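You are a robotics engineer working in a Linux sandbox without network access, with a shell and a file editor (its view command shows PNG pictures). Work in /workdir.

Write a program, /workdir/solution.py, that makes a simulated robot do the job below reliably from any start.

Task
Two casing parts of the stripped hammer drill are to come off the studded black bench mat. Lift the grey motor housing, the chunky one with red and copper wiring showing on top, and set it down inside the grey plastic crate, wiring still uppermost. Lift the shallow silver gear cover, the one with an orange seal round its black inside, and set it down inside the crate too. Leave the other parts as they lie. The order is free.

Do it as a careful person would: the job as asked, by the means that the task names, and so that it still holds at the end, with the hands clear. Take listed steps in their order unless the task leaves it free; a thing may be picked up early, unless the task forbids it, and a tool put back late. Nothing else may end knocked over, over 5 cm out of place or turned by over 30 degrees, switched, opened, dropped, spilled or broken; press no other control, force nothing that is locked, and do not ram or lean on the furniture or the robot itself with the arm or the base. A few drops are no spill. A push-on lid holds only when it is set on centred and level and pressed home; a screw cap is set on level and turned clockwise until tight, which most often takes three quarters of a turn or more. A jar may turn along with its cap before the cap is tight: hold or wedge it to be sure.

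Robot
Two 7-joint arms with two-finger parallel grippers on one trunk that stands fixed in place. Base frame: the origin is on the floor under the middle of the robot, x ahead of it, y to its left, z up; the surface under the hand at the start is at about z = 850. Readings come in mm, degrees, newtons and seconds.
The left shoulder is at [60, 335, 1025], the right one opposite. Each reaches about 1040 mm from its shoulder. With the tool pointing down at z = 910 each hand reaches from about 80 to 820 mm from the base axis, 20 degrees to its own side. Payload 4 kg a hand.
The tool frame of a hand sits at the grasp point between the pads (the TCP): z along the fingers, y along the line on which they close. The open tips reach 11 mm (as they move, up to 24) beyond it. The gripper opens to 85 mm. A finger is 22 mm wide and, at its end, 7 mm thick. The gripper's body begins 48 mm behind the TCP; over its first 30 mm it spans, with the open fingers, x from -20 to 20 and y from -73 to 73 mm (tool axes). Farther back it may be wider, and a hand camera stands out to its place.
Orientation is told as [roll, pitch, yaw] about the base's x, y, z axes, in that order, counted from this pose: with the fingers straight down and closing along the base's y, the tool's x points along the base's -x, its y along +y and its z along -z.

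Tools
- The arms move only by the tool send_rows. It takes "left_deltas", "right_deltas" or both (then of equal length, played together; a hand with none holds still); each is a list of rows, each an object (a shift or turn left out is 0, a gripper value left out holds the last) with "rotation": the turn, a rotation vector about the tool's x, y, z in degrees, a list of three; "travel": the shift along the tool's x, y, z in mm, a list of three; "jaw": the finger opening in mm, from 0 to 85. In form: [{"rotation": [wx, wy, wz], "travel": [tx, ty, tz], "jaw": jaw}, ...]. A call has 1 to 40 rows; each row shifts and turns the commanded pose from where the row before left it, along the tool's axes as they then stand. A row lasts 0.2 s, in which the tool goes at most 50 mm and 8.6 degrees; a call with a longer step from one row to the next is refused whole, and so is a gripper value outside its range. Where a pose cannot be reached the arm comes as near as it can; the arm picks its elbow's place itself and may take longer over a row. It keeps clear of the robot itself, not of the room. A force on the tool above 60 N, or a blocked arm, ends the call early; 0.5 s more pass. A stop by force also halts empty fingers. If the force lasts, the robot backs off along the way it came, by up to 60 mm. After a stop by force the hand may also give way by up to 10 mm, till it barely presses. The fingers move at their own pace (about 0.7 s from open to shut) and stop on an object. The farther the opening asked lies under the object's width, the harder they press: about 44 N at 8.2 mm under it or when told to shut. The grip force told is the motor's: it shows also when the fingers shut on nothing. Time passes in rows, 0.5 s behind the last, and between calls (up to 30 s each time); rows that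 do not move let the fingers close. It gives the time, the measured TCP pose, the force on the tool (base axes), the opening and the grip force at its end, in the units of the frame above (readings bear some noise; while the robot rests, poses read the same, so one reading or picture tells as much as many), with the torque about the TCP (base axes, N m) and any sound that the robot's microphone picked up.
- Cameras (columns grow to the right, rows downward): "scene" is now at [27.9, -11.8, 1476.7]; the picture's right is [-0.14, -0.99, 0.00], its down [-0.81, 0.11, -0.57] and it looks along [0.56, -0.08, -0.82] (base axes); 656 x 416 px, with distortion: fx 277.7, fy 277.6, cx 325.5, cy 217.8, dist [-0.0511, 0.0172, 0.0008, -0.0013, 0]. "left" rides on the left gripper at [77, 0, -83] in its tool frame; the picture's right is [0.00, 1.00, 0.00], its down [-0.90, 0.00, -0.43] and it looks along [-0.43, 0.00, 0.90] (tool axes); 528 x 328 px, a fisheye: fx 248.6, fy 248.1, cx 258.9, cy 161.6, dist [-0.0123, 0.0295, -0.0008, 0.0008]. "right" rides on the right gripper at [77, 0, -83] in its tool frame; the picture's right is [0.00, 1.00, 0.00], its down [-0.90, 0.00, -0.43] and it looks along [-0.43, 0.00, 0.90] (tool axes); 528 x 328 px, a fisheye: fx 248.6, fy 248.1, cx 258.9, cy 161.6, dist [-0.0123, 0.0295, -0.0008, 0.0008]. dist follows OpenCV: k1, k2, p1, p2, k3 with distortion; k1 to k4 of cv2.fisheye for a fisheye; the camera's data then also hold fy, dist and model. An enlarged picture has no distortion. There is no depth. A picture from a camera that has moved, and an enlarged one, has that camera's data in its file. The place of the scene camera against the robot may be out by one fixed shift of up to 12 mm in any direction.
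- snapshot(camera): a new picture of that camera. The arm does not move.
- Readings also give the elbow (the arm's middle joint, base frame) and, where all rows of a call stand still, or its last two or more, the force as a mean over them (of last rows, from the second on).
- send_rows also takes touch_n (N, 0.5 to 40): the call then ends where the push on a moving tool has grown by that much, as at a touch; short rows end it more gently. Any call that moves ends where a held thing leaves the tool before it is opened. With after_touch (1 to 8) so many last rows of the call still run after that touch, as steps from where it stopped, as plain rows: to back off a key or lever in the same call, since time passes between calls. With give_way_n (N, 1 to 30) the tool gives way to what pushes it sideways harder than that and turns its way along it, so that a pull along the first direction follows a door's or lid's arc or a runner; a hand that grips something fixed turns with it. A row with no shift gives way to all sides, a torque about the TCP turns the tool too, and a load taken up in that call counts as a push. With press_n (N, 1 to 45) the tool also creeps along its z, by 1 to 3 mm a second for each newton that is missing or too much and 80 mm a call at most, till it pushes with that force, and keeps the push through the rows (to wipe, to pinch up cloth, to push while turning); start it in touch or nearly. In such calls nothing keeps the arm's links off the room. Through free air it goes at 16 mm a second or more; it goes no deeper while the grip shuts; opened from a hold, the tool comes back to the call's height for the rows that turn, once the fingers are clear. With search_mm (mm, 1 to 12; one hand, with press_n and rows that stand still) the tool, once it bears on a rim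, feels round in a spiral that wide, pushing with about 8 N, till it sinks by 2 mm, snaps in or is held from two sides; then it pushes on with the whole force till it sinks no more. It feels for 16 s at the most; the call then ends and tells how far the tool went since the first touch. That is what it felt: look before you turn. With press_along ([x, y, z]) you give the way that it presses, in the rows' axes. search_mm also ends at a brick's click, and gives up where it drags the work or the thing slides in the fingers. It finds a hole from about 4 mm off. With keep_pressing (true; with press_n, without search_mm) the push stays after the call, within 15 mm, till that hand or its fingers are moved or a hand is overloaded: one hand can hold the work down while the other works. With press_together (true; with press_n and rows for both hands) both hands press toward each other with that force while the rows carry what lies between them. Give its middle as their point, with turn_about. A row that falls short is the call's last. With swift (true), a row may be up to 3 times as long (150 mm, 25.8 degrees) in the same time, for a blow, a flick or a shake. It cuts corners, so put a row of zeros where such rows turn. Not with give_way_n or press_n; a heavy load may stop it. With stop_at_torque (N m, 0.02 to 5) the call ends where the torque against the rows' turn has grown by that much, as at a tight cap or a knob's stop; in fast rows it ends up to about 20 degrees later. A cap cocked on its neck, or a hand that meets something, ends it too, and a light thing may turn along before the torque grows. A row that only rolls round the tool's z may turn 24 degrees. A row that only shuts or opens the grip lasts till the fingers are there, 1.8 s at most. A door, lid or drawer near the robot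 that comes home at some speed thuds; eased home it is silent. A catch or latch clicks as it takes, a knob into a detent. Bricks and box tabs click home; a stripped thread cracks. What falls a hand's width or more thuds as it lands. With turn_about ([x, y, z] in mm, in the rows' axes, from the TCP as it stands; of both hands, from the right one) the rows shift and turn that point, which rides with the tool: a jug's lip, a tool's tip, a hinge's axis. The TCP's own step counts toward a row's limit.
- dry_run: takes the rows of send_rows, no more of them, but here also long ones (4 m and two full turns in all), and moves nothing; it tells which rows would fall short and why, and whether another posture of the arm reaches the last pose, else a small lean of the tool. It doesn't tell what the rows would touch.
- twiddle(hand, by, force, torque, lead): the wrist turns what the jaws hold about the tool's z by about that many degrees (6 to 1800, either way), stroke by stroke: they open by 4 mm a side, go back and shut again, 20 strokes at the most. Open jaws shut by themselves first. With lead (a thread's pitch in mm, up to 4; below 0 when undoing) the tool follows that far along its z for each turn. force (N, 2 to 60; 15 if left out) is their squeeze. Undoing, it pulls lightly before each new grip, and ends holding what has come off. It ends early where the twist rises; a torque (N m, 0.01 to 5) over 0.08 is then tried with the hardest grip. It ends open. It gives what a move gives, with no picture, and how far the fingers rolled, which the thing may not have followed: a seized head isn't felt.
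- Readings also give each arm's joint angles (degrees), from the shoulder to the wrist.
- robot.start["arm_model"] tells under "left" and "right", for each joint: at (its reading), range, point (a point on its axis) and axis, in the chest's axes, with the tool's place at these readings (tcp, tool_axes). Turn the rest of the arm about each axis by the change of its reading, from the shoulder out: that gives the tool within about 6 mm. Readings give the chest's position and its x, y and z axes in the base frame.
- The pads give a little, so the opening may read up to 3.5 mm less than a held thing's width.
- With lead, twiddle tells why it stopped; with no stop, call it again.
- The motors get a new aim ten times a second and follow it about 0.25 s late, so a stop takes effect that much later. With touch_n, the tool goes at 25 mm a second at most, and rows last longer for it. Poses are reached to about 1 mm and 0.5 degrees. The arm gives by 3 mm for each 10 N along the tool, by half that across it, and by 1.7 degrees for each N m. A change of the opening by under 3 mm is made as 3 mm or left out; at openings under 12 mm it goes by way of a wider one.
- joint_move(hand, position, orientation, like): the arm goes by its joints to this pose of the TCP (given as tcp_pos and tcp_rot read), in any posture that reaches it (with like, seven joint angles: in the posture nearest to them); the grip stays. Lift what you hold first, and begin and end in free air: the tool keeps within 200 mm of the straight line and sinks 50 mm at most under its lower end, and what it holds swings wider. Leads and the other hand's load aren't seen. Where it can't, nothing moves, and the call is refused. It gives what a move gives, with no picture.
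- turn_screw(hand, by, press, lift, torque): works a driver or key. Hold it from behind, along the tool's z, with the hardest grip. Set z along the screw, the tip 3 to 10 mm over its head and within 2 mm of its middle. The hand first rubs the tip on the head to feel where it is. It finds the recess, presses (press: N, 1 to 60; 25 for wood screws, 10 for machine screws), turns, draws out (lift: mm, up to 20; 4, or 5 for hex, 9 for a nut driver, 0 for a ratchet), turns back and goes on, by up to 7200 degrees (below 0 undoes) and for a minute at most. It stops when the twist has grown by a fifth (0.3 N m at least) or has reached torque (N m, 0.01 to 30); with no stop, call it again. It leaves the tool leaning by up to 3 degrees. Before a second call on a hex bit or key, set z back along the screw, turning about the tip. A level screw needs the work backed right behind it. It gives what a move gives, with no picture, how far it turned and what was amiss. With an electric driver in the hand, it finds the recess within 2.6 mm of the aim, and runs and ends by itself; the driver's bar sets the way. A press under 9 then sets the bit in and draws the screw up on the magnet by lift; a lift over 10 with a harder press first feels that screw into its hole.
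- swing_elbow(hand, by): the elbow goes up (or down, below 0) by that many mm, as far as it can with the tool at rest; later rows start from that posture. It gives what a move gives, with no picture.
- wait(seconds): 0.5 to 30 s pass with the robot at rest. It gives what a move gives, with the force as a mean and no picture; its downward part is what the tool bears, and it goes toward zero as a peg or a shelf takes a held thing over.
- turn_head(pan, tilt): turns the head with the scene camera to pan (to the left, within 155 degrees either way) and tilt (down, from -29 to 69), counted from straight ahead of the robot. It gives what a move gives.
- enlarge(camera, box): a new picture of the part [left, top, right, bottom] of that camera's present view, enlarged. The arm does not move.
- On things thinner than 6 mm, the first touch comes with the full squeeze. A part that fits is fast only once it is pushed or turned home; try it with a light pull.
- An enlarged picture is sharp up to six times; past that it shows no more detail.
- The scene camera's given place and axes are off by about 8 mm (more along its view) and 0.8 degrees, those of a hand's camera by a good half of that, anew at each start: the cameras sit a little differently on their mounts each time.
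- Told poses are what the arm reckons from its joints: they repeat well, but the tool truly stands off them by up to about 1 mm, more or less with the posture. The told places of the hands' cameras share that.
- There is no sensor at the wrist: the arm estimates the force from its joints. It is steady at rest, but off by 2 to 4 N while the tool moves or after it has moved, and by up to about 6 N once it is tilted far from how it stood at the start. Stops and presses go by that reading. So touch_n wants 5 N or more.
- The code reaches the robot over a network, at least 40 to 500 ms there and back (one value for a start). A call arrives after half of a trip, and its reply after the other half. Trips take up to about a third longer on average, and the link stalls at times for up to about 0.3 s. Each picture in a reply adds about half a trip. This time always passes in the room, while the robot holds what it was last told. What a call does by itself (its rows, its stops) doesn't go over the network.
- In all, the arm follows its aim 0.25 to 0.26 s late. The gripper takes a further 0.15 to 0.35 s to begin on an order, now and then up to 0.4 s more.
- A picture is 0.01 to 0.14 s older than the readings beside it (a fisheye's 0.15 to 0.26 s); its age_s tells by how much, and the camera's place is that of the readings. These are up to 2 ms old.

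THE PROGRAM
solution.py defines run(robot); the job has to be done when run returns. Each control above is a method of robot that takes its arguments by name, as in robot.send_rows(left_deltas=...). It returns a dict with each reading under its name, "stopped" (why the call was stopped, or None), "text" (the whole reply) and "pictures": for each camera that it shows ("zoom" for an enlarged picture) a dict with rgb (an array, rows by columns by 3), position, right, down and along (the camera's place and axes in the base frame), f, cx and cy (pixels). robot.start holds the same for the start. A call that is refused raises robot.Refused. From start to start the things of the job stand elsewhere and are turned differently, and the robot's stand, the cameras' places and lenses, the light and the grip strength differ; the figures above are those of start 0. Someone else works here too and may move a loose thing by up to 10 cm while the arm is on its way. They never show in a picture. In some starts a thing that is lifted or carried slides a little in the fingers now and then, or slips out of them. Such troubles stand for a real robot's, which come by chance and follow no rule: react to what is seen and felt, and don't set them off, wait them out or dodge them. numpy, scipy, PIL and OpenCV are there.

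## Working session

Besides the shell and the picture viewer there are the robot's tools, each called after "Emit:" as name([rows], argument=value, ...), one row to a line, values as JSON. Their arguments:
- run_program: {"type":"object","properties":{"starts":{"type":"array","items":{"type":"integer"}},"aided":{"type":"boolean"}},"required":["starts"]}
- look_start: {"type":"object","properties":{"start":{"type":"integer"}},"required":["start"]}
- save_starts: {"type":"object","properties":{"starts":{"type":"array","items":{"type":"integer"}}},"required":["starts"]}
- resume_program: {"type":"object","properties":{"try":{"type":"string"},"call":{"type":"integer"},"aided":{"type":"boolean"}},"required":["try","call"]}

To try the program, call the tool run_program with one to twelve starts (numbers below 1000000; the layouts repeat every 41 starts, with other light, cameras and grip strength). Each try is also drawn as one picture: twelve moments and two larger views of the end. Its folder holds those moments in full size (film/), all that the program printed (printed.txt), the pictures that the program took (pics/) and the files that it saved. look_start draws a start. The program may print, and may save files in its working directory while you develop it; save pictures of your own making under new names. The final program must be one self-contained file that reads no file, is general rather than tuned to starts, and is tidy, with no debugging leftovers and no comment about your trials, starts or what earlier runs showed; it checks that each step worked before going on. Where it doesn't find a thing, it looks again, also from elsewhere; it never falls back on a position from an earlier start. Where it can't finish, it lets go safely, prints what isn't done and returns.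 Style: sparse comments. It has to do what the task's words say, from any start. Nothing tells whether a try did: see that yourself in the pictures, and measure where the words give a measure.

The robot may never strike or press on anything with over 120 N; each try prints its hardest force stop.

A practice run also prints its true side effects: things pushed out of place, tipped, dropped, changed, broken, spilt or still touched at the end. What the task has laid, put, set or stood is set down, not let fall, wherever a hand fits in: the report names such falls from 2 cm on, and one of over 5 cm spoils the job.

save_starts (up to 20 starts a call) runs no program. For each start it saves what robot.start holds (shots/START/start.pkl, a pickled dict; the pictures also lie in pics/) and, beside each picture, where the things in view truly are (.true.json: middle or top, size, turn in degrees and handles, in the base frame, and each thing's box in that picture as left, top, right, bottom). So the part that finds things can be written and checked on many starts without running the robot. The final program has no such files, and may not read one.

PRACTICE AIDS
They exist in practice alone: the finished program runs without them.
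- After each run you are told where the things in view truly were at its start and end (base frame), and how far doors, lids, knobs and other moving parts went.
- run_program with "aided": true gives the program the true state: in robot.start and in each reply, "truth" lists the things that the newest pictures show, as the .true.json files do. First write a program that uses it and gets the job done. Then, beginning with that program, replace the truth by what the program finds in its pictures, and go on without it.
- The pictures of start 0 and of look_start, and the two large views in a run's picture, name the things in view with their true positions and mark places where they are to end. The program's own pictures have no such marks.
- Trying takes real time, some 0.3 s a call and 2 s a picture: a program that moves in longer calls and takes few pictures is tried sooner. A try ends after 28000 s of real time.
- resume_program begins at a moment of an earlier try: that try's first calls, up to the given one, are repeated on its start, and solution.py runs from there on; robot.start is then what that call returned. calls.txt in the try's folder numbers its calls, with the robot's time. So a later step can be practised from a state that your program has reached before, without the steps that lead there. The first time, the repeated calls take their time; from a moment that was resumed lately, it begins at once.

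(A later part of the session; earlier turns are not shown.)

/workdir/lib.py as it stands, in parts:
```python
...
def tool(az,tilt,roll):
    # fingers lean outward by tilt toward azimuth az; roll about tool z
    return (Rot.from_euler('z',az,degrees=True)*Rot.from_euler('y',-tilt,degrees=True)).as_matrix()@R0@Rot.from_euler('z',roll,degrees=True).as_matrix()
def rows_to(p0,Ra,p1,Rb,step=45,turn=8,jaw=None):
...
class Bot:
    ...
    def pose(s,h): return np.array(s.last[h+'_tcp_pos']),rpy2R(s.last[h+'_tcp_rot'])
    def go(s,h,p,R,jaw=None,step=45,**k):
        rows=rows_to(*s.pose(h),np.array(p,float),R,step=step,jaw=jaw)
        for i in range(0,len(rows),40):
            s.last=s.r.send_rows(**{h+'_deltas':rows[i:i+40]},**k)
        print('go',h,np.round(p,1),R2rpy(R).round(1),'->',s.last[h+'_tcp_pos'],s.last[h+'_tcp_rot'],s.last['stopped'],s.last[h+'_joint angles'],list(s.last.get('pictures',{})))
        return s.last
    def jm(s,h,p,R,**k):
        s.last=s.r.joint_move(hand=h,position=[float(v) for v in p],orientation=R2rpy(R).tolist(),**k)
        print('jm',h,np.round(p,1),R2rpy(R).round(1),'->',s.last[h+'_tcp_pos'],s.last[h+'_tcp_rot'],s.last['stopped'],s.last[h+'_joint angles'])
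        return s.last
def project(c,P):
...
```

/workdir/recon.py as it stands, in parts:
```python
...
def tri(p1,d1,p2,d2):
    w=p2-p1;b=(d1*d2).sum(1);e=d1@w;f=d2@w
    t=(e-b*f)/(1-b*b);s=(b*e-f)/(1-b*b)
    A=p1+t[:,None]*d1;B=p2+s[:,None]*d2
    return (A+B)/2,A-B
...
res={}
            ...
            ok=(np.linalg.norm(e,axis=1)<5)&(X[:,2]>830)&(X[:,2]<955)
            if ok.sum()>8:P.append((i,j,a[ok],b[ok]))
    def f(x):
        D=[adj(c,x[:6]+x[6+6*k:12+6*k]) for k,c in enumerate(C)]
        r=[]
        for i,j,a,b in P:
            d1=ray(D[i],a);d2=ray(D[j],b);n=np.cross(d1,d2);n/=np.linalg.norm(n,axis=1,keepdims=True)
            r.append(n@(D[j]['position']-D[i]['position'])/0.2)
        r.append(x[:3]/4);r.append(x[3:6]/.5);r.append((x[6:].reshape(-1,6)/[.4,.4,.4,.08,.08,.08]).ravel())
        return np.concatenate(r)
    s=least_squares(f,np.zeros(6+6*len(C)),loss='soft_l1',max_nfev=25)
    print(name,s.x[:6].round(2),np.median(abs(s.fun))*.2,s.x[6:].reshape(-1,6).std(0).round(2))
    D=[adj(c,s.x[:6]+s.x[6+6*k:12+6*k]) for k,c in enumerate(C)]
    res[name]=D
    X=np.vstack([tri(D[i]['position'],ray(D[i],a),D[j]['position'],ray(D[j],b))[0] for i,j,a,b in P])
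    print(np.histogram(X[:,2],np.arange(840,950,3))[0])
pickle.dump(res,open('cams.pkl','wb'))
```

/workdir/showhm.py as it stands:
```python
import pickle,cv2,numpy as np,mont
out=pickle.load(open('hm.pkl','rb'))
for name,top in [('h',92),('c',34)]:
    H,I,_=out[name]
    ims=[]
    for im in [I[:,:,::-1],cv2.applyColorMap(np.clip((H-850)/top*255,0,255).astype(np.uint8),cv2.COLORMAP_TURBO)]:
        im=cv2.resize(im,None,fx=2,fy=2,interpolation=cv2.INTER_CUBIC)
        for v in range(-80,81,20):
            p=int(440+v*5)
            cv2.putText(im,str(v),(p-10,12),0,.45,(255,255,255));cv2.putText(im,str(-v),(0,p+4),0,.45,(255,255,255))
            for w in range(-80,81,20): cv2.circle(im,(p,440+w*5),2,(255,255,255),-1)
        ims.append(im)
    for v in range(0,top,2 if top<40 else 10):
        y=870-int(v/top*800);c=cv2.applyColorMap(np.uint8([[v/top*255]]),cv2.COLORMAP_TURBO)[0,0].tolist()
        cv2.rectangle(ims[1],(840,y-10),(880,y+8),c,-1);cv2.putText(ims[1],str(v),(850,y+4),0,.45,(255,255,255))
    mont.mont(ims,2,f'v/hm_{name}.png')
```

View /workdir/v/hm_h.png

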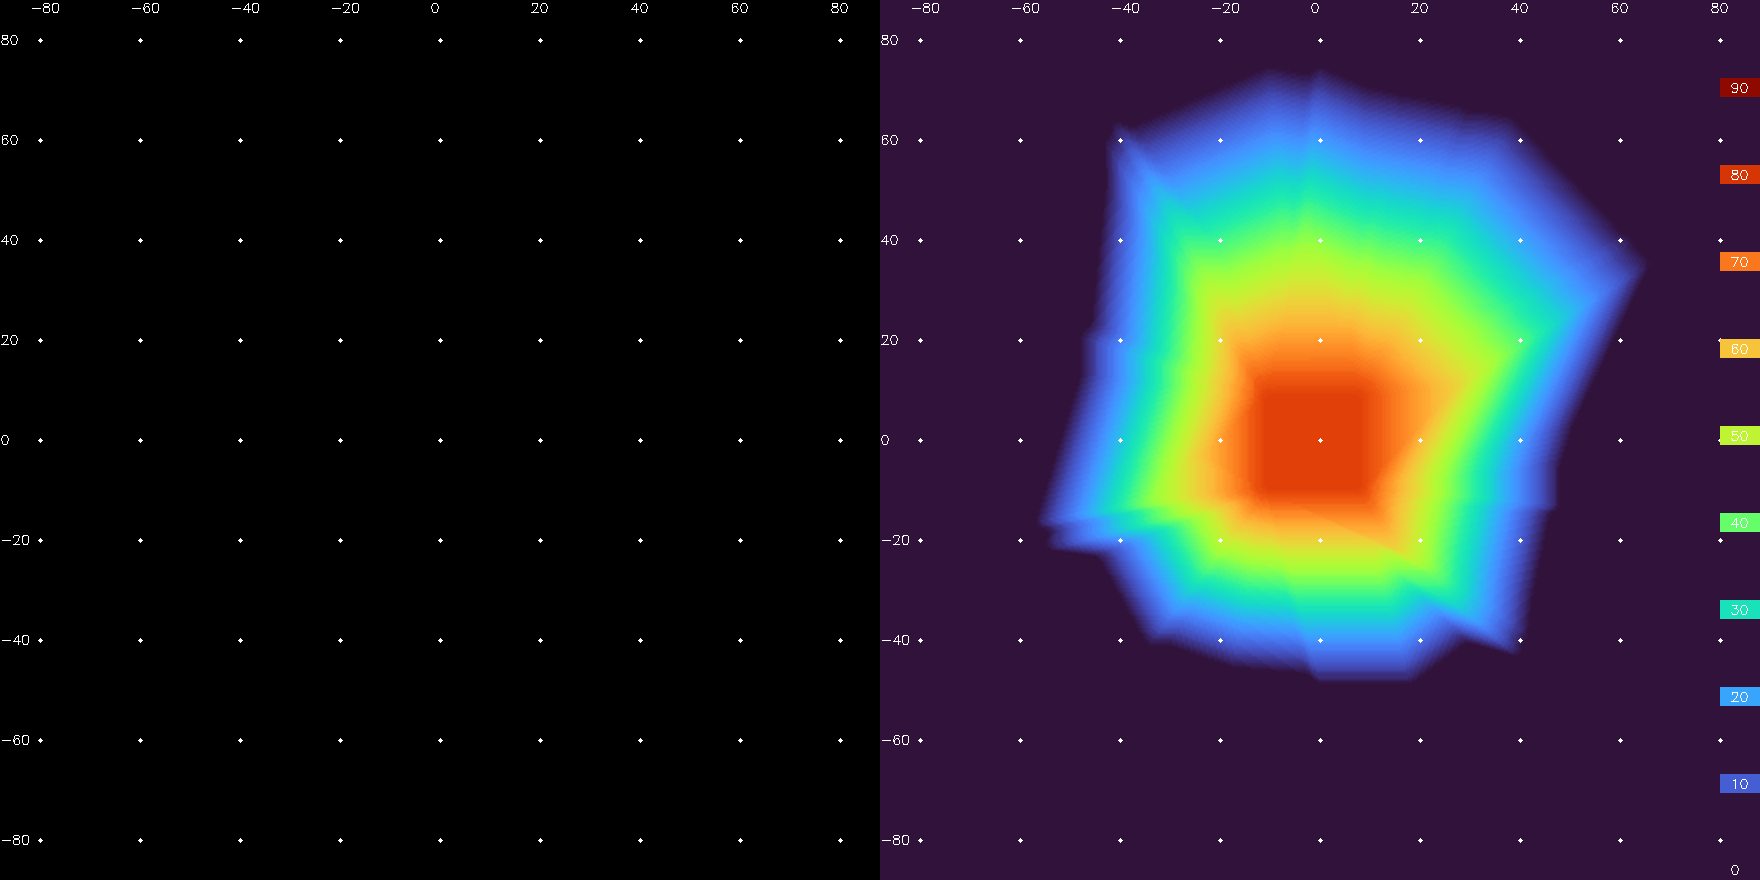

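View /workdir/v/hm_c.png

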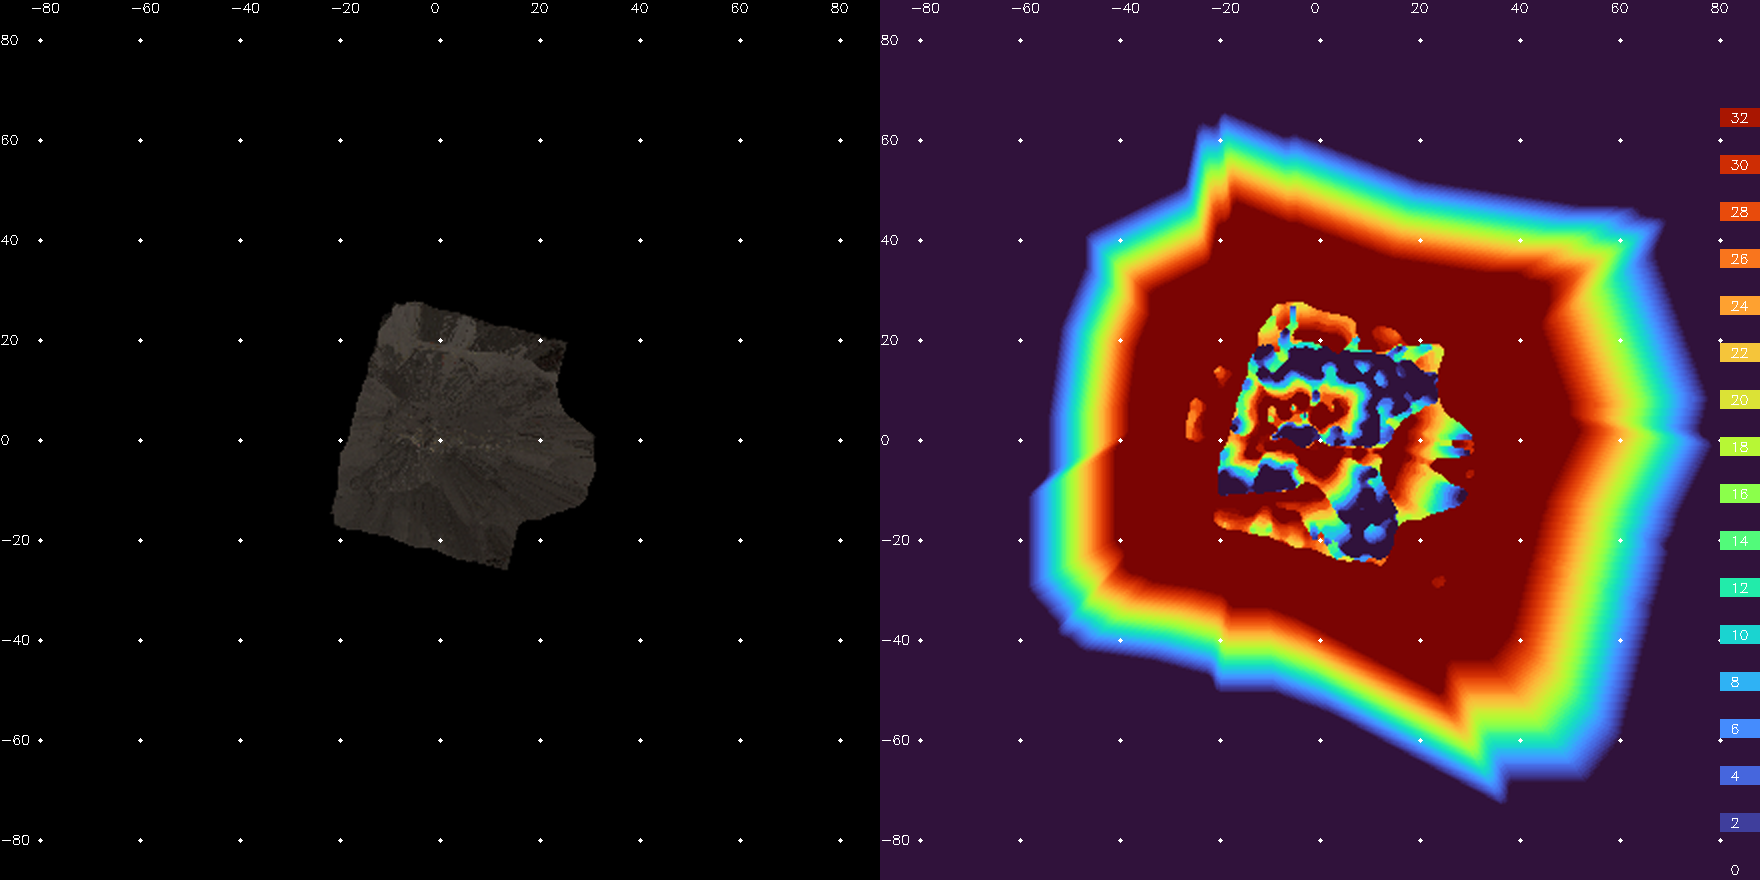

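```bash
cd /workdir; python3 - <<'E'
s=open('recon.py').read()
s=s.replace("if ok.sum()>8:P.append((i,j,a[ok],b[ok]))","if ok.sum()>8:P.append((i,j,a[ok][:60],b[ok][:60]))")
s=s.replace("""            r.append(n@(D[j]['position']-D[i]['position'])/0.2)
""","""            X,_=tri(D[i]['position'],d1,D[j]['position'],d2);Z.append(X[:,2])
            r.append(n@(D[j]['position']-D[i]['position'])/np.linalg.norm(X-D[i]['position'],axis=1)/0.001)
        Z=np.concatenate(Z)
        if 'mat' not in G: G['mat']=abs(Z-np.percentile(Z,3))<4
        r.append([(Z[G['mat']].mean()-850)/.05])
""").replace("        r=[]\n","        r=[];Z=[]\n").replace("    def f(x):","    G={}\n    def f(x):").replace("loss='soft_l1'","loss=lambda z:rho(z)")
s=s.replace("res={}","""res={}
def rho(z):
    t=1+z;o=np.array([2*(t**.5-1),t**-.5,-.5*t**-1.5]);n=6+6*13+1
    o[0,-n:]=z[-n:]*3;o[1,-n:]=3;o[2,-n:]=0
    return o""")
s=s.replace("ok=(np","pm=np.random.permutation(len(a));a=a[pm];b=b[pm];X=X[pm];e=e[pm]\n            ok=(np")
open('recon.py','w').write(s)
E
python3 recon.py && python3 sweep.py && python3 showhm.py
```

```text
h [-0.7  -4.92  2.27 -0.15  0.27 -0.48] 0.08306072809898539 [0.16 0.1  0.16 0.02 0.02 0.01]
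[  8  16 132 206 257 150 240  47 185  23  40 110 274 422 341  76  47  14
  13   5  29  10  28 279 127 339 245 239  45  22  13  24 159  16   5   4]
c [ -3.62   4.23 -14.98  -0.09   0.34  -0.42] 0.13118066645569249 [0.6  0.57 0.35 0.11 0.1  0.02]
[  41   26   16    5    8   10  408  421  352  718 1035  219  220   43
    6    3    6    6    2    3    1    1    3    2    2    1    1    3
    2    0    0    0    3    0    1    1]
```

View /workdir/v/hm_h.png

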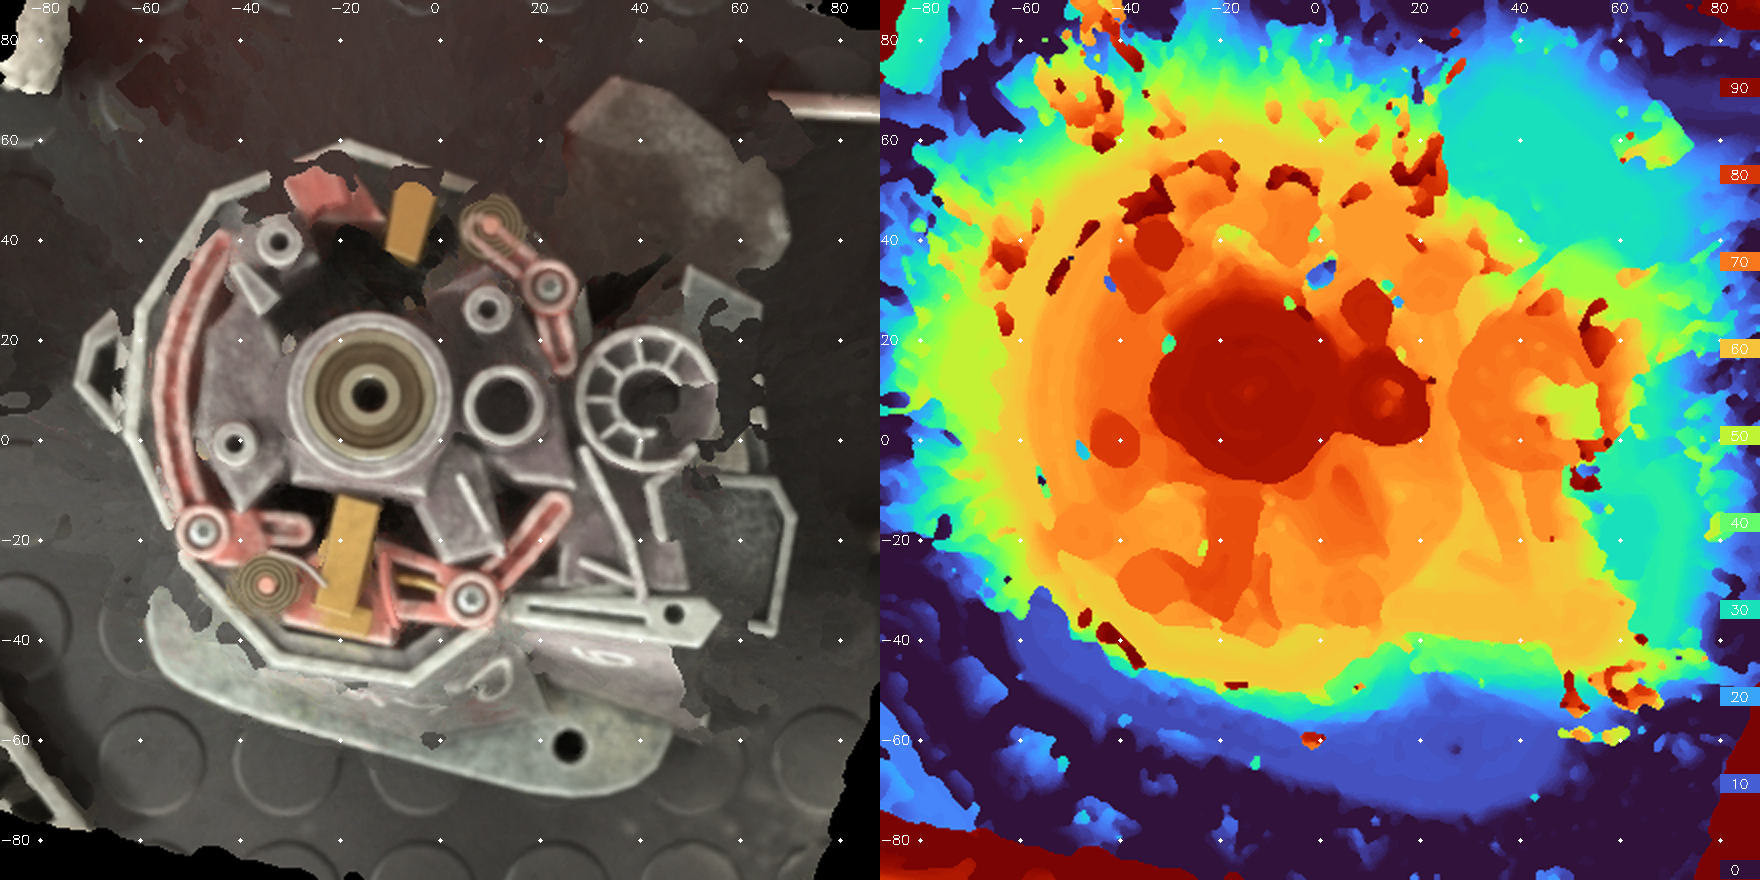

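View /workdir/v/hm_c.png

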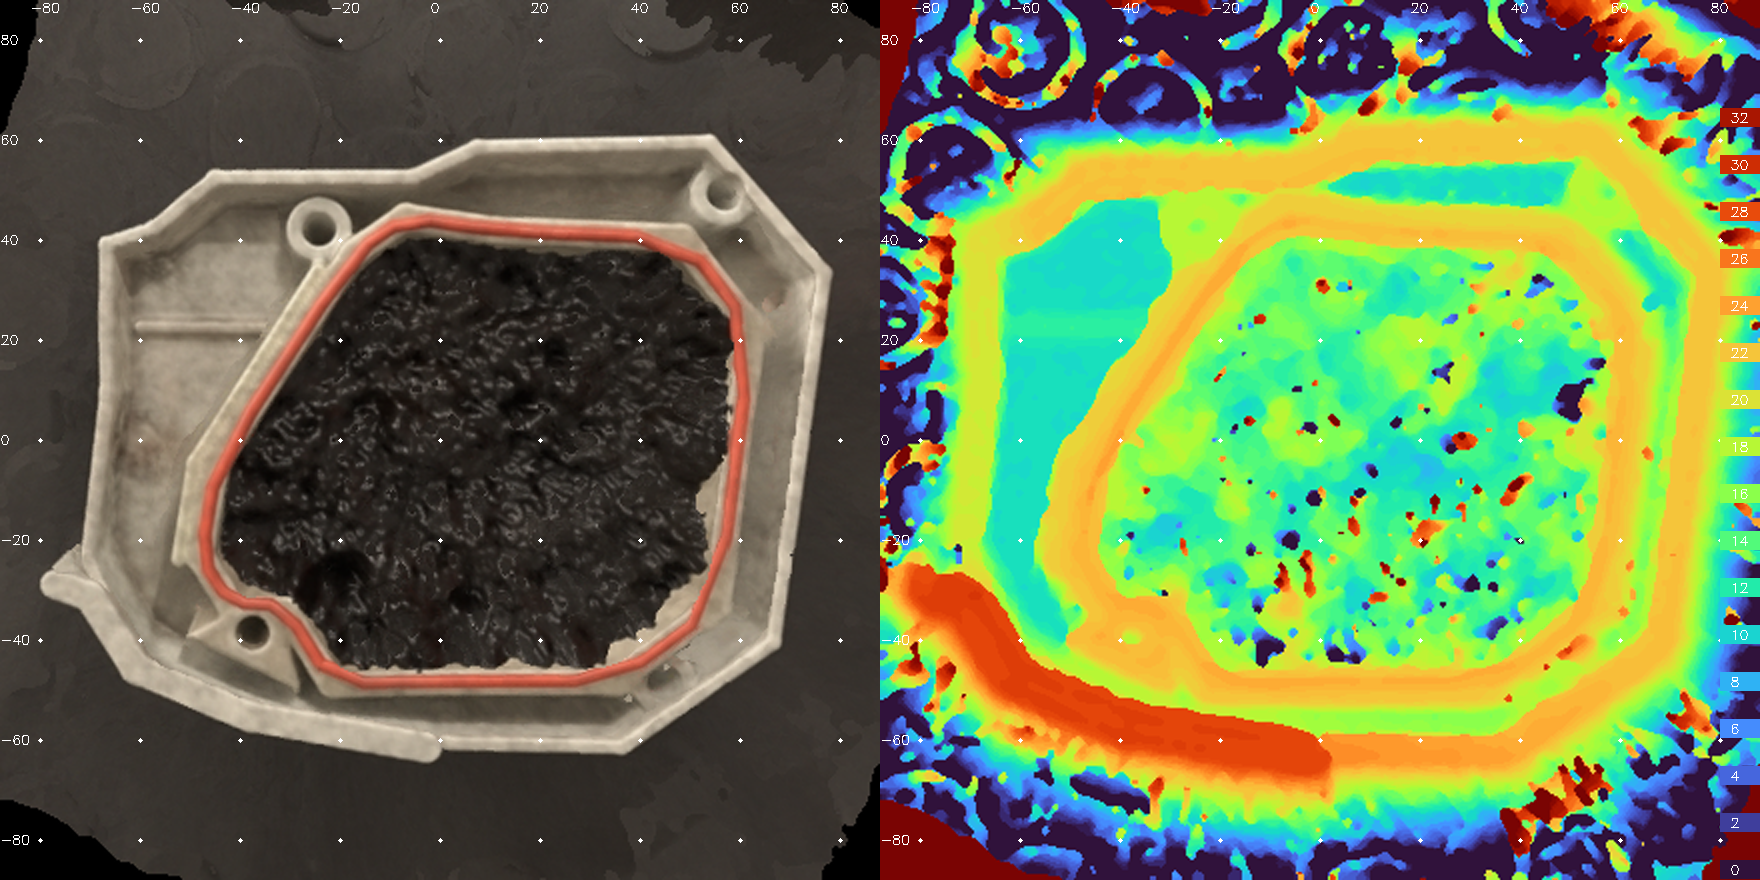

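```bash
cd /workdir; python3 - <<'E'
s=open('recon.py').read()
s=s.replace("r.append([(Z[G['mat']].mean()-850)/.05])","r.append([(x[2]-float(sys.argv[1 if name=='h' else 2]))/.01])")
s=s.replace("    res[name]=D\n","""    res[name]=D
    c0=(772,186) if name=='h' else (790,-147)
    a=np.arange(-110,110,.5);X,Y=np.meshgrid(a+c0[0],a+c0[1]);zs=np.arange(835,865,.5);cs=[]
    for z in zs:
        W=np.array([cv2.remap(cv2.cvtColor(c['rgb'],cv2.COLOR_RGB2GRAY),project(c,np.dstack([X,Y,X*0+z])).astype(np.float32),None,1) for c in D]).astype(np.float32)
        g=np.array([np.clip(k-cv2.GaussianBlur(k,(0,0),3),-6,6)*(cv2.erode(k,np.ones((15,15)))>0)*(cv2.GaussianBlur(k,(0,0),6)<85) for k in W])*(np.hypot(X-c0[0],Y-c0[1])>80)
        cs.append(((g.sum(0)**2-(g*g).sum(0))).mean())
    print('mat',zs[np.argmax(cs)],np.round(cs[::3]))
""")
open('recon.py','w').write(s)
E
python3 recon.py 0 0; python3 recon.py 2.3 4
```

```text
h [-0.7  -4.91  0.   -0.14  0.25 -0.49] 0.08302659916643226 [0.17 0.1  0.15 0.03 0.02 0.01]
mat 848.5 [ 16.  20.  25.  35.  49.  74. 110. 158. 203. 220. 203. 173. 144. 121.
 105.  91.  79.  69.  60.  53.]
[ 10  25 209 179 275 281  88 127 124  26  42 120 328 373 275  62  48  12
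  13   7  27   8  44 267 146 315 245 232  29  33  18  21 144  21   7   5]
c [-3.69  3.49  0.   -0.05  0.3  -0.32] 0.1273530172861456 [0.09 0.13 0.14 0.03 0.02 0.02]
mat 849.0 [  6.   6.   7.   8.  11.  17.  27.  49.  91. 136. 124.  74.  37.  18.
   9.   5.   4.   4.   3.   2.]
[   6   10   40   27   15    7   10   25  671  378  715 1050  315  233
   34    9    4    8    4    3    2    1    3    3    4    1    4    0
    1    1    0    3    1    1    1    4]
h [-0.67 -4.84  2.3  -0.15  0.26 -0.48] 0.08580313835275427 [0.16 0.11 0.16 0.02 0.02 0.01]
mat 849.0 [ 15.  18.  23.  30.  42.  62.  92. 135. 184. 218. 216. 189. 159. 133.
 114.  98.  84.  74.  64.  56.]
[ 12  21 149 200 263 162 211  70 173  21  36 129 290 433 303  69  36  13
  13   7  26   8  33 294 148 311 238 221  47  25  14  21 162  18   7   4]
c [-3.46  3.36  4.   -0.06  0.24 -0.33] 0.12880759860683524 [0.09 0.1  0.15 0.03 0.02 0.02]
mat 849.5 [  6.   6.   7.   8.  10.  13.  21.  40.  75. 122. 127.  81.  42.  20.
  10.   6.   4.   3.   3.   2.]
[   9   10   38   35   11   12   10   20  688  361  737 1091  264  244
   13    8    2   10    5    4    2    2    2    1    4    0    3    3
    1    0    1    3    1    1    1    3]
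```

```bash
cd /workdir; python3 recon.py 2.3 4 >/dev/null; python3 sweep.py && python3 showhm.py
```

```text
(no output)
```

View /workdir/v/hm_c.png

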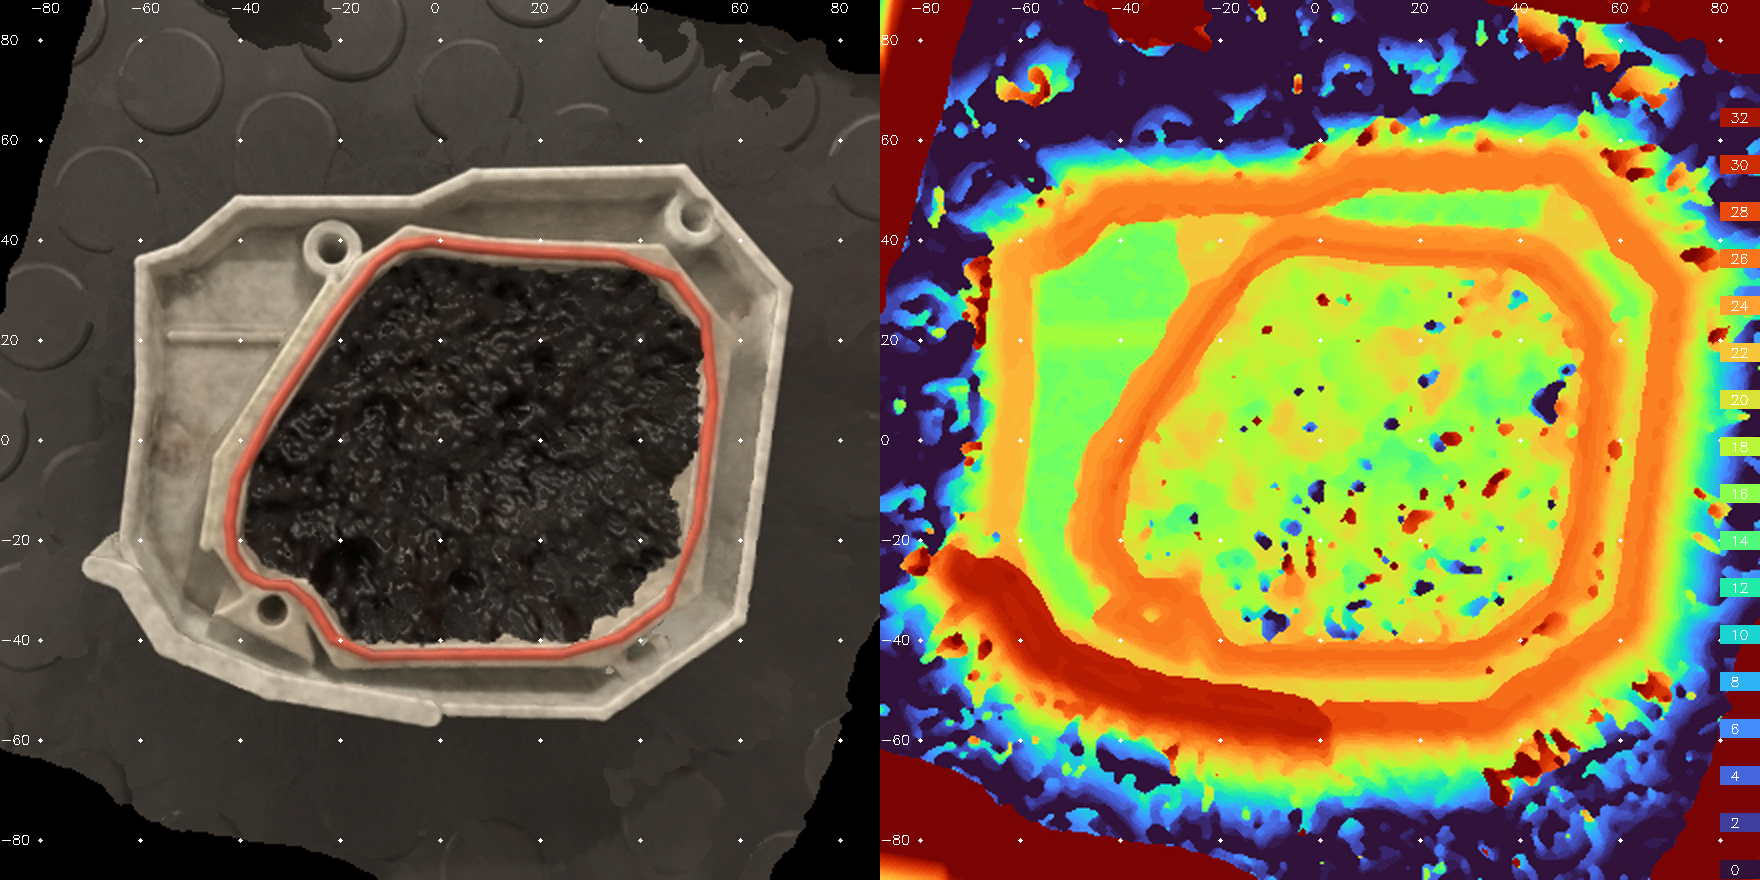

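```bash
cd /workdir; cat >> lib.py <<'E'
def unit(v): return v/np.linalg.norm(v,axis=-1,keepdims=True)
def rotz(a):
    a=np.radians(a);c,s,o=np.cos(a),np.sin(a),np.zeros_like(a)
    return np.stack([np.stack([c,-s,o],-1),np.stack([s,c,o],-1),np.stack([o,o,o+1],-1)],-2)
def roty(a):
    a=np.radians(a);c,s,o=np.cos(a),np.sin(a),np.zeros_like(a)
    return np.stack([np.stack([c,o,s],-1),np.stack([o,o+1,o],-1),np.stack([-s,o,c],-1)],-2)
class Arm:
    def __init__(s,start,h):
        m=start['arm_model'][h];P=np.array(m['point'])+start['chest position']
        s.S=np.array([P[0,0],P[0,1],P[1,2]])
        s.a=np.linalg.norm(P[3]-P[1]);s.b=np.linalg.norm(P[5]-P[3]);s.c=np.linalg.norm(np.array(m['tcp'])-m['point'][5])
        k=m['axis'][0][2];s.sg=np.array([k,1,-k,1,-k,1,-k]).round()
        s.T0=np.eye(3);s.T0=s.fk(np.array(m['at']))[3].T@np.array(m['tool_axes']).T
        s.range=np.array(m['range'])
    def fk(s,q):
        q=q*s.sg
        A=rotz(q[...,0])@roty(q[...,1]);B=A@rotz(q[...,2])@roty(q[...,3]);C=B@rotz(q[...,4])@roty(q[...,5])@rotz(q[...,6])
        E=s.S+s.a*A[...,2];W=E+s.b*B[...,2]
        return E,W,W+s.c*C[...,2],C@s.T0
    def ik(s,p,R,sw):
        sw=np.radians(np.asarray(sw,float))[...,None]
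        W=p-s.c*R[...,2];d=np.linalg.norm(W-s.S,axis=-1,keepdims=True);u=(W-s.S)/d
        t=(s.a**2-s.b**2+d*d)/(2*d);r=np.sqrt(np.maximum(s.a**2-t*t,1))
        side=unit(np.cross([0,0,1.],u));up=np.cross(u,side)
        e=unit(t*u+r*(np.cos(sw)*up+np.sin(sw)*side));f=unit(W-s.S-s.a*e)
        def ang(v): return np.degrees(np.arctan2(v[...,1],v[...,0])),np.degrees(np.arccos(np.clip(v[...,2],-1,1)))
        q1,q2=ang(e);A=rotz(q1)@roty(q2)
        q3,q4=ang(np.einsum('...ji,...j->...i',A,f));B=A@rotz(q3)@roty(q4)
        C=B.swapaxes(-1,-2)@R@s.T0.T
        q5,q6=ang(C[...,2]);D=(rotz(q5)@roty(q6)).swapaxes(-1,-2)@C
        q7=np.degrees(np.arctan2(D[...,1,0],D[...,0,0]))
        return np.stack([q1,q2,q3,q4,q5,q6,q7],-1)*s.sg,s.a+s.b-d[...,0]
def reach(w): return 11+(np.sqrt(57.15**2-(w/2-4.9)**2)-43.04)*13/14.1
E
python3 -c "
from lib import *
d=pickle.load(open('shots/0/start.pkl','rb'))
for h in ['left','right']:
    a=Arm(d,h);print(a.S,a.a,a.b,a.c,a.T0.round(3))
    q=np.array(d[h+'_joint angles']);print(a.fk(q)[:3],d[h+'_tcp_pos'],d[h+'_elbow'])
    print(a.ik(np.array([717,197.7,1017.5]),tool(-12,37.4,180),np.array([-20,0,20])))
"
cat lib.py > solution.py; cat >> solution.py <<'E'
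def run(robot):
    b=Bot(robot)
    T={t['name']:t for t in robot.start['truth']}
    hm=pickle.load(open('/workdir/hm.pkl','rb')) if False else None
    out=[]
    for h,n,az0,top,pts in [('left','motor housing',0,88,[(x,y) for y in (-20,-8,9,24,34) for x in (range(-62,60,8) if y!=9 else range(-62,60,4))]),
                            ('right','gear cover',20,30,[(x,8) for x in range(-66,74,6)]+[(18,y) for y in range(-58,60,6)])]:
        A=Arm(robot.start,h)
        m=np.array(T[n]['centre']);m[2]=850;M=rotz(T[n]['yaw'])
        R=rotz(az0)@Rot.from_euler('x',12,degrees=True).as_matrix()@tool(0,30,180)
        cs=np.array([[x,y,24] for x in(-11,11) for y in (-7,7)])@R.T;c=cs[cs[:,2].argmin()]
        p=m+[0,0,top+60]-c
        b.jm(h,p,R,like=A.ik(p,R,0)[0].tolist());print(A.ik(p,R,0))
        b.go(h,p,R,jaw=0)
        robot.wait(seconds=1)
        for x,y in pts:
            p=m+M@[x,y,top+5]-c
            p0,Ra=b.pose(h)
            rows=rows_to(p0,Ra,np.array([p0[0],p0[1],p[2]+1]),Ra)+rows_to(np.array([p0[0],p0[1],p[2]+1]),Ra,p,R)
            b.last=robot.send_rows(**{h+'_deltas':rows});f0=np.array(b.last[h+'_force'])
            b.last=r=robot.send_rows(**{h+'_deltas':[{'travel':(R.T@[0,0,-1.5]).tolist()}]*(26 if h=='left' else 19)},touch_n=5)
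            p1,R1=b.pose(h);q=M.T@(p1+c-m)
            print(x,y,q.round(1),(np.array(r[h+'_force'])-f0).round(1),(r['stopped'] or '')[:40])
            out.append((h,x,y,q,np.array(r[h+'_force'])-f0))
        b.go(h,b.pose(h)[0]+[0,0,60],R)
        b.go(h,b.pose(h)[0]+[-150,200 if h=='left' else -100,150],R)
    pickle.dump(out,open('probe.pkl','wb'))
E
```

```text
[  60.   330.  1024.8] 420.8137949259742 314.39708968118646 309.5007269781446 [[-1. -0. -0.]
 [ 0. -1.  0.]
 [-0.  0.  1.]]
(array([ 242.14934497,  341.1407312 , 1403.98564086]), array([ 466.49292205,  558.77946196, 1370.09062215]), array([ 465.89181264,  558.70818546, 1060.59048711])) [473.3, 561.2, 1057.2] [245.2, 348.2, 1401.9]
(array([[ 33.53054663,  31.61048257,  35.79381033,  87.07056547,
        -39.08218213,  33.08961261,  30.90024617],
       [ 11.14578894,  27.97194381,   0.        ,  87.07056547,
         -1.12634461,  27.56599911,   1.67741068],
       [-11.23896875,  31.61048257, -35.79381033,  87.07056547,
         37.40907987,  32.57594829, -28.13656002]]), np.float64(197.2028010555224))
[  60.  -330.  1024.8] 420.82729236588267 314.37795724255227 309.50016155084637 [[-1.  0.  0.]
 [-0. -1.  0.]
 [ 0.  0.  1.]]
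(array([ 168.09841016, -457.46527006, 1411.01619418]), array([ 403.60660982, -249.99959518, 1429.10988478]), array([ 403.93415365, -249.55895331, 1119.61021023])) [386.8, -248.9, 1124.4] [155.0, -461.2, 1413.0]
(array([[ 5.00994216e+01,  7.19697319e+01, -2.00145026e+01,
         2.85604079e-01,  5.24978392e+01,  8.84305267e+01,
        -5.74254148e+01],
       [ 5.01464317e+01,  7.19618442e+01,  4.46643411e-12,
         2.85604079e-01,  3.24968114e+01,  8.83941832e+01,
        -5.73857339e+01],
       [ 5.01934418e+01,  7.19697319e+01,  2.00145026e+01,
         2.85604079e-01,  1.24954807e+01,  8.83735989e+01,
        -5.73360099e+01]]), np.float64(-40.68616847857743))
```

Emit:
run_program(starts=[3], aided=true)

```text
start 3: the program ran to its end; ended at 731 s after 288 calls; force stops 0; side effects: none; picture: runs/006_start3/film.png
truly, at the start (base frame, mm): motor housing middle [772.0, 186.0, 894.0], turned -90.0 degrees; parts crate top [340.0, -330.0, 862.0], turned -90.0 degrees; gear cover middle [790.0, -147.0, 865.0], turned 29.0 degrees; hammer cord middle [530.0, 426.0, 862.0]; finished-work crate middle [340.0, -330.0, 935.0], turned -90.0 degrees; press ram middle [640.0, -620.0, 1042.0], slid to 0.0 (shut 0.0, open 32.0); cord clamp middle [604.0, 381.0, 853.0], turned -90.0 degrees; 27 mm case screw middle [652.0, 345.0, 854.0], turned 81.0 degrees; wired suppressor middle [715.0, 395.0, 857.0], turned -90.0 degrees; hammer plug middle [487.0, 266.0, 866.0], turned -60.0 degrees; oval bearing flange middle [689.0, 359.0, 856.0], turned -90.0 degrees; small digital scale tare button middle [339.0, 635.0, 759.0], slid to -0.0 (shut 0.0, open 2.0); small digital scale middle [425.0, 690.0, 749.0], turned -90.0 degrees; hammer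 rear handle middle [778.0, 484.0, 879.0], turned -90.0 degrees; face gear middle [355.0, -660.0, 857.0], turned -90.0 degrees; hammer trigger middle [793.0, 443.0, 883.0], slid to -0.0 (shut 0.0, open 5.0)
truly, at the end (base frame, mm): motor housing middle [772.0, 186.0, 894.0], turned -90.0 degrees; parts crate top [340.0, -330.0, 862.0], turned -90.0 degrees; gear cover middle [788.0, -149.0, 865.0], turned 30.0 degrees; wire snap ring middle [669.0, -86.0, 851.0], turned -90.0 degrees; oval bearing flange middle [689.0, 359.0, 856.0], turned -90.0 degrees; 27 mm case screw middle [652.0, 345.0, 854.0], turned 81.0 degrees; long hex bolt middle [668.0, 284.0, 856.0], turned -116.0 degrees; ribbed clamp block middle [709.0, 277.0, 858.0], turned -90.0 degrees; cord clamp middle [604.0, 381.0, 853.0], turned -90.0 degrees; rubber grommet middle [744.0, 364.0, 857.0], turned -62.0 degrees; wired suppressor middle [715.0, 395.0, 857.0], turned -90.0 degrees; hammer armature middle [596.0, 159.0, 893.0], turned to -0.0 degrees (shut 0.0, open 360.0); flange screw middle [642.0, -1.0, 856.0], turned 115.0 degrees; hammer trigger middle [793.0, 443.0, 883.0], slid to -0.0 (shut 0.0, open 5.0); hammer cord middle [530.0, 426.0, 862.0]; hammer plug middle [487.0, 266.0, 866.0], turned -60.0 degrees
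truly, parts that move: press ram slides from 0 (shut) to 32 (open) mm: 0 at the start, 0 to 0 on the way, 0 at the end; small digital scale tare button slides from 0 (shut) to 2 (open) mm: -0 at the start, -0 to -0 on the way, -0 at the end; hammer trigger slides from 0 (shut) to 5 (open) mm: -0 at the start, -0 to -0 on the way, -0 at the end; hammer armature turns from 0 (shut) to 360 (open) degrees: -0 at the start, -0 to -0 on the way, -0 at the end; sander switch slides from 0 (shut) to 7 (open) mm: 0 at the start, 0 to 0 on the way, 0 at the end; bit case lid turns from 0 (shut) to 170 (open) degrees: -0 at the start, -0 to -0 on the way, -0 at the end
8 [36.2  7.8 16.7] [-1.1 -0.7  0.2] stopped in row 16 (right hand): the forc
42 8 [42.3  7.8 19.5] [ 0.7 -1.1  2. ] stopped in row 14 (right hand): the forc
48 8 [48.1  8.4 23.2] [ 0.1 -1.3  1.2] stopped in row 12 (right hand): the forc
54 8 [54.8  7.9 24. ] [-0.1 -0.6  1.5] stopped in row 11 (right hand): the forc
60 8 [60.4  8.4 22.9] [-2.1  1.2 -1.3] stopped in row 14 (right hand): the forc
66 8 [67.8  8.3 20.4] [2.3 1.  0.5] stopped in row 12 (right hand): the forc
72 8 [72.1  7.9 11.9] [2.5 1.5 2.3] stopped in row 18 (right hand): the forc
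18 -58 [ 18.3 -58.4  25.3] [-1.1  0.2  2.8] stopped in row 13 (right hand): the forc
18 -52 [ 17.7 -51.4  23.9] [-1.1 -0.8  1.7] stopped in row 11 (right hand): the forc
18 -46 [ 18.5 -46.7  25.1] [0.3 0.2 1.2] stopped in row 10 (right hand): the forc
18 -40 [ 18.5 -37.8  19.8] [-1.5  0.1  0.4] stopped in row 14 (right hand): the forc
18 -34 [ 18.4 -34.8  17.9] [-2.1 -1.6  1.8] stopped in row 14 (right hand): the forc
18 -28 [ 18.4 -29.   15.5] [0.8 2.5 1.4] stopped in row 17 (right hand): the forc
18 -22 [ 18.4 -22.1  15.5] [-0.1  0.9  1.9] stopped in row 16 (right hand): the forc
18 -16 [ 18.6 -15.4  15.7] [-0.2  0.1  2.5] stopped in row 17 (right hand): the forc
18 -10 [ 18.5 -10.1  15.7] [-0.4 -0.9  1.6] stopped in row 16 (right hand): the forc
18 -4 [18.3 -3.9 15.6] [-1.3  1.4  1.7] stopped in row 16 (right hand): the forc
18 2 [18.7  2.4 15.6] [-0.8  1.1  1.5] stopped in row 16 (right hand): the forc
18 8 [18.9  8.7 15.7] [ 2.3 -3.4  2.3] stopped in row 15 (right hand): the forc
18 14 [18.  13.5 15.6] [0.1 0.7 1.8] stopped in row 17 (right hand): the forc
18 20 [19.1 20.3 15.8] [-0.4  0.1  2.1] stopped in row 16 (right hand): the forc
18 26 [18.6 25.3 22.3] [-1.1  0.4  0.5] stopped in row 12 (right hand): the forc
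18 32 [18.7 32.1 24.9] [-0.1  0.6  2.5] stopped in row 11 (right hand): the forc
18 38 [17.6 38.9 24. ] [0.8 0.6 1.6] stopped in row 10 (right hand): the forc
18 44 [19.3 43.5 23. ] [-1.4  1.4  0.7] stopped in row 13 (right hand): the forc
18 50 [17.6 50.4 24.2] [-1.4  0.8  2.7] stopped in row 11 (right hand): the forc
18 56 [18.4 57.3 18.7] [-1.5  0.8  2.9] stopped in row 13 (right hand): the forc
go right [775.5 -87.5 955.9] [ -13.8   29.3 -166.8] -> [776.0, -88.4, 954.6] [-13.5, 29.2, -166.9] None [11.0, 46.9, -4.6, 60.9, -14.6, 44.2, 11.4] []
go right [ 626.  -188.4 1104.6] [ -13.8   29.3 -166.8] -> [627.6, -188.9, 1104.9] [-14.0, 29.5, -167.1] None [-1.5, 18.8, -8.5, 82.0, -18.4, 53.4, 18.4] []
```

```bash
cd /workdir; cp runs/006_start3/probe.pkl .; head -5 runs/006_start3/printed.txt; sed -n 100p runs/006_start3/printed.txt; python3 -c "
import pickle
P=pickle.load(open('probe.pkl','rb'))
for y in (34,24,9,-8,-20):
    print(y,' '.join(f'{q[0]:.0f}:{q[2]:.0f}' for h,x,yy,q,f in P if h=='left' and yy==y))
print(' '.join(f'{q[0]:.0f}:{q[2]:.0f}' for h,x,yy,q,f in P if h=='right' and yy==8))
"
```

```text
jm left [ 769.5  187.4 1025.2] [-13.8  29.3 173.2] -> [769.3, 187.2, 1025.5] [-13.6, 29.1, 173.1] None [19.8, 41.5, 0.8, 57.8, 22.7, 57.0, -24.5]
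(array([ 19.68886792,  41.53946525,   0.        ,  58.05131883,
        23.7827205 ,  56.93409009, -25.40721458]), np.float64(90.26408034235374))
go left [ 769.5  187.4 1025.2] [-13.8  29.3 173.2] -> [770.0, 187.8, 1025.1] [-14.0, 29.3, 173.0] None [20.0, 41.6, 1.0, 57.9, 23.0, 56.8, -24.7] []
-62 -20 [-61.9 -19.5  53.5] [ 0.1 -1.2  2.7] 
go left [804.8 130.3 991.2] [-13.8  29.3 173.2] -> [804.4, 131.2, 991.2] [-13.3, 29.3, 173.8] None [26.7, 51.6, 10.4, 44.6, 14.3, 60.5, -23.7] []
34 -62:55 -55:54 -47:61 -37:77 -30:83 -22:82 -14:74 -6:68 2:69 9:75 18:73 26:64 33:56 42:54 50:54 57:54
24 -62:53 -54:58 -47:64 -38:72 -30:78 -23:78 -13:87 -6:86 2:85 10:83 17:84 26:82 32:60 42:66 50:66 57:62
9 -62:54 -59:54 -55:59 -49:65 -47:65 -42:72 -38:72 -35:79 -29:81 -29:81 -19:87 -19:87 -14:87 -10:87 -6:87 -3:87 3:87 6:87 10:87 13:87 18:87 22:88 26:87 30:86 34:78 39:74 39:71 46:79 50:72 54:71 58:72
-8 -64:54 -56:57 -44:73 -38:78 -30:79 -22:84 -14:87 -7:87 3:85 10:83 18:84 25:83 34:73 42:71 50:71 57:69
-20 -62:54 -55:58 -46:66 -37:72 -30:70 -23:79 -14:80 -6:80 2:79 10:77 18:77 26:76 33:62 42:65 50:64 58:62
-66:19 -58:19 -54:15 -48:19 -41:22 -36:24 -29:23 -24:18 -18:15 -11:16 -6:16 1:16 6:16 13:15 19:16 24:16 31:16 36:17 42:20 48:23 55:24 60:23 68:20 72:12 19:16
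```

```bash
cd /workdir; ls -la --time-style=full-iso runs/ probe.pkl hm.pkl lib.py solution.py runs/006_start3 | cut -c30-; head -5 runs/006_start3/calls.txt; grep joint_move -B1 runs/00[56]*/calls.txt; head -12 runs/005_start3/calls.txt; grep -m3 'stopped' runs/006_start3/printed.txt
```

```text
650 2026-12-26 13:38:36.644480281 +0000 hm.pkl
885 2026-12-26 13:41:14.171757495 +0000 lib.py
828 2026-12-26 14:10:09.241416381 +0000 probe.pkl
511 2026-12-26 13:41:14.745252444 +0000 solution.py



 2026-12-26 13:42:58.131761880 +0000 .
 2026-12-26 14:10:09.235830677 +0000 ..
 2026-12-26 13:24:14.135714471 +0000 004_start3
 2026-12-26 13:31:14.255732191 +0000 005_start3
 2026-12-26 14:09:33.215829158 +0000 006_start3



096 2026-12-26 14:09:33.215829158 +0000 .
096 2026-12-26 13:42:58.131761880 +0000 ..
183 1970-01-01 00:00:00.000000000 +0000 calls.txt
096 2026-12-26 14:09:33.187829157 +0000 film
930 1970-01-01 00:00:00.000000000 +0000 film.png
096 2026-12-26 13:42:58.666816914 +0000 pics
456 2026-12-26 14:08:18.934396313 +0000 printed.txt
828 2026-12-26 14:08:18.935826025 +0000 probe.pkl
511 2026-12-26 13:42:58.140687628 +0000 solution.py
1 6.6 s joint_move
2 8.0 s send_rows
3 9.8 s wait
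4 11.3 s send_rows
5 17.2 s send_rows
runs/005_start3/calls.txt:1 6.8 s joint_move
--
runs/005_start3/calls.txt-55 59.2 s send_rows
runs/005_start3/calls.txt:56 66.1 s joint_move
--
runs/006_start3/calls.txt:1 6.6 s joint_move
--
runs/006_start3/calls.txt-195 503.2 s send_rows
runs/006_start3/calls.txt:196 512.6 s joint_move
1 6.8 s joint_move
2 8.0 s send_rows
3 9.2 s wait
4 9.4 s snapshot
5 9.8 s enlarge
6 11.1 s send_rows
7 12.3 s wait
8 12.5 s snapshot
9 12.9 s enlarge
10 15.5 s send_rows
11 16.7 s wait
12 16.9 s snapshot
-54 -20 [-55.2 -19.   57.8] [-2.4  1.4 -0.7] stopped in row 26 (left hand): the force
-46 -20 [-45.7 -18.5  66.2] [-2.5 -0.4  1.2] stopped in row 20 (left hand): the force
-38 -20 [-37.4 -19.6  71.8] [0.  1.4 0.2] stopped in row 18 (left hand): the force
```

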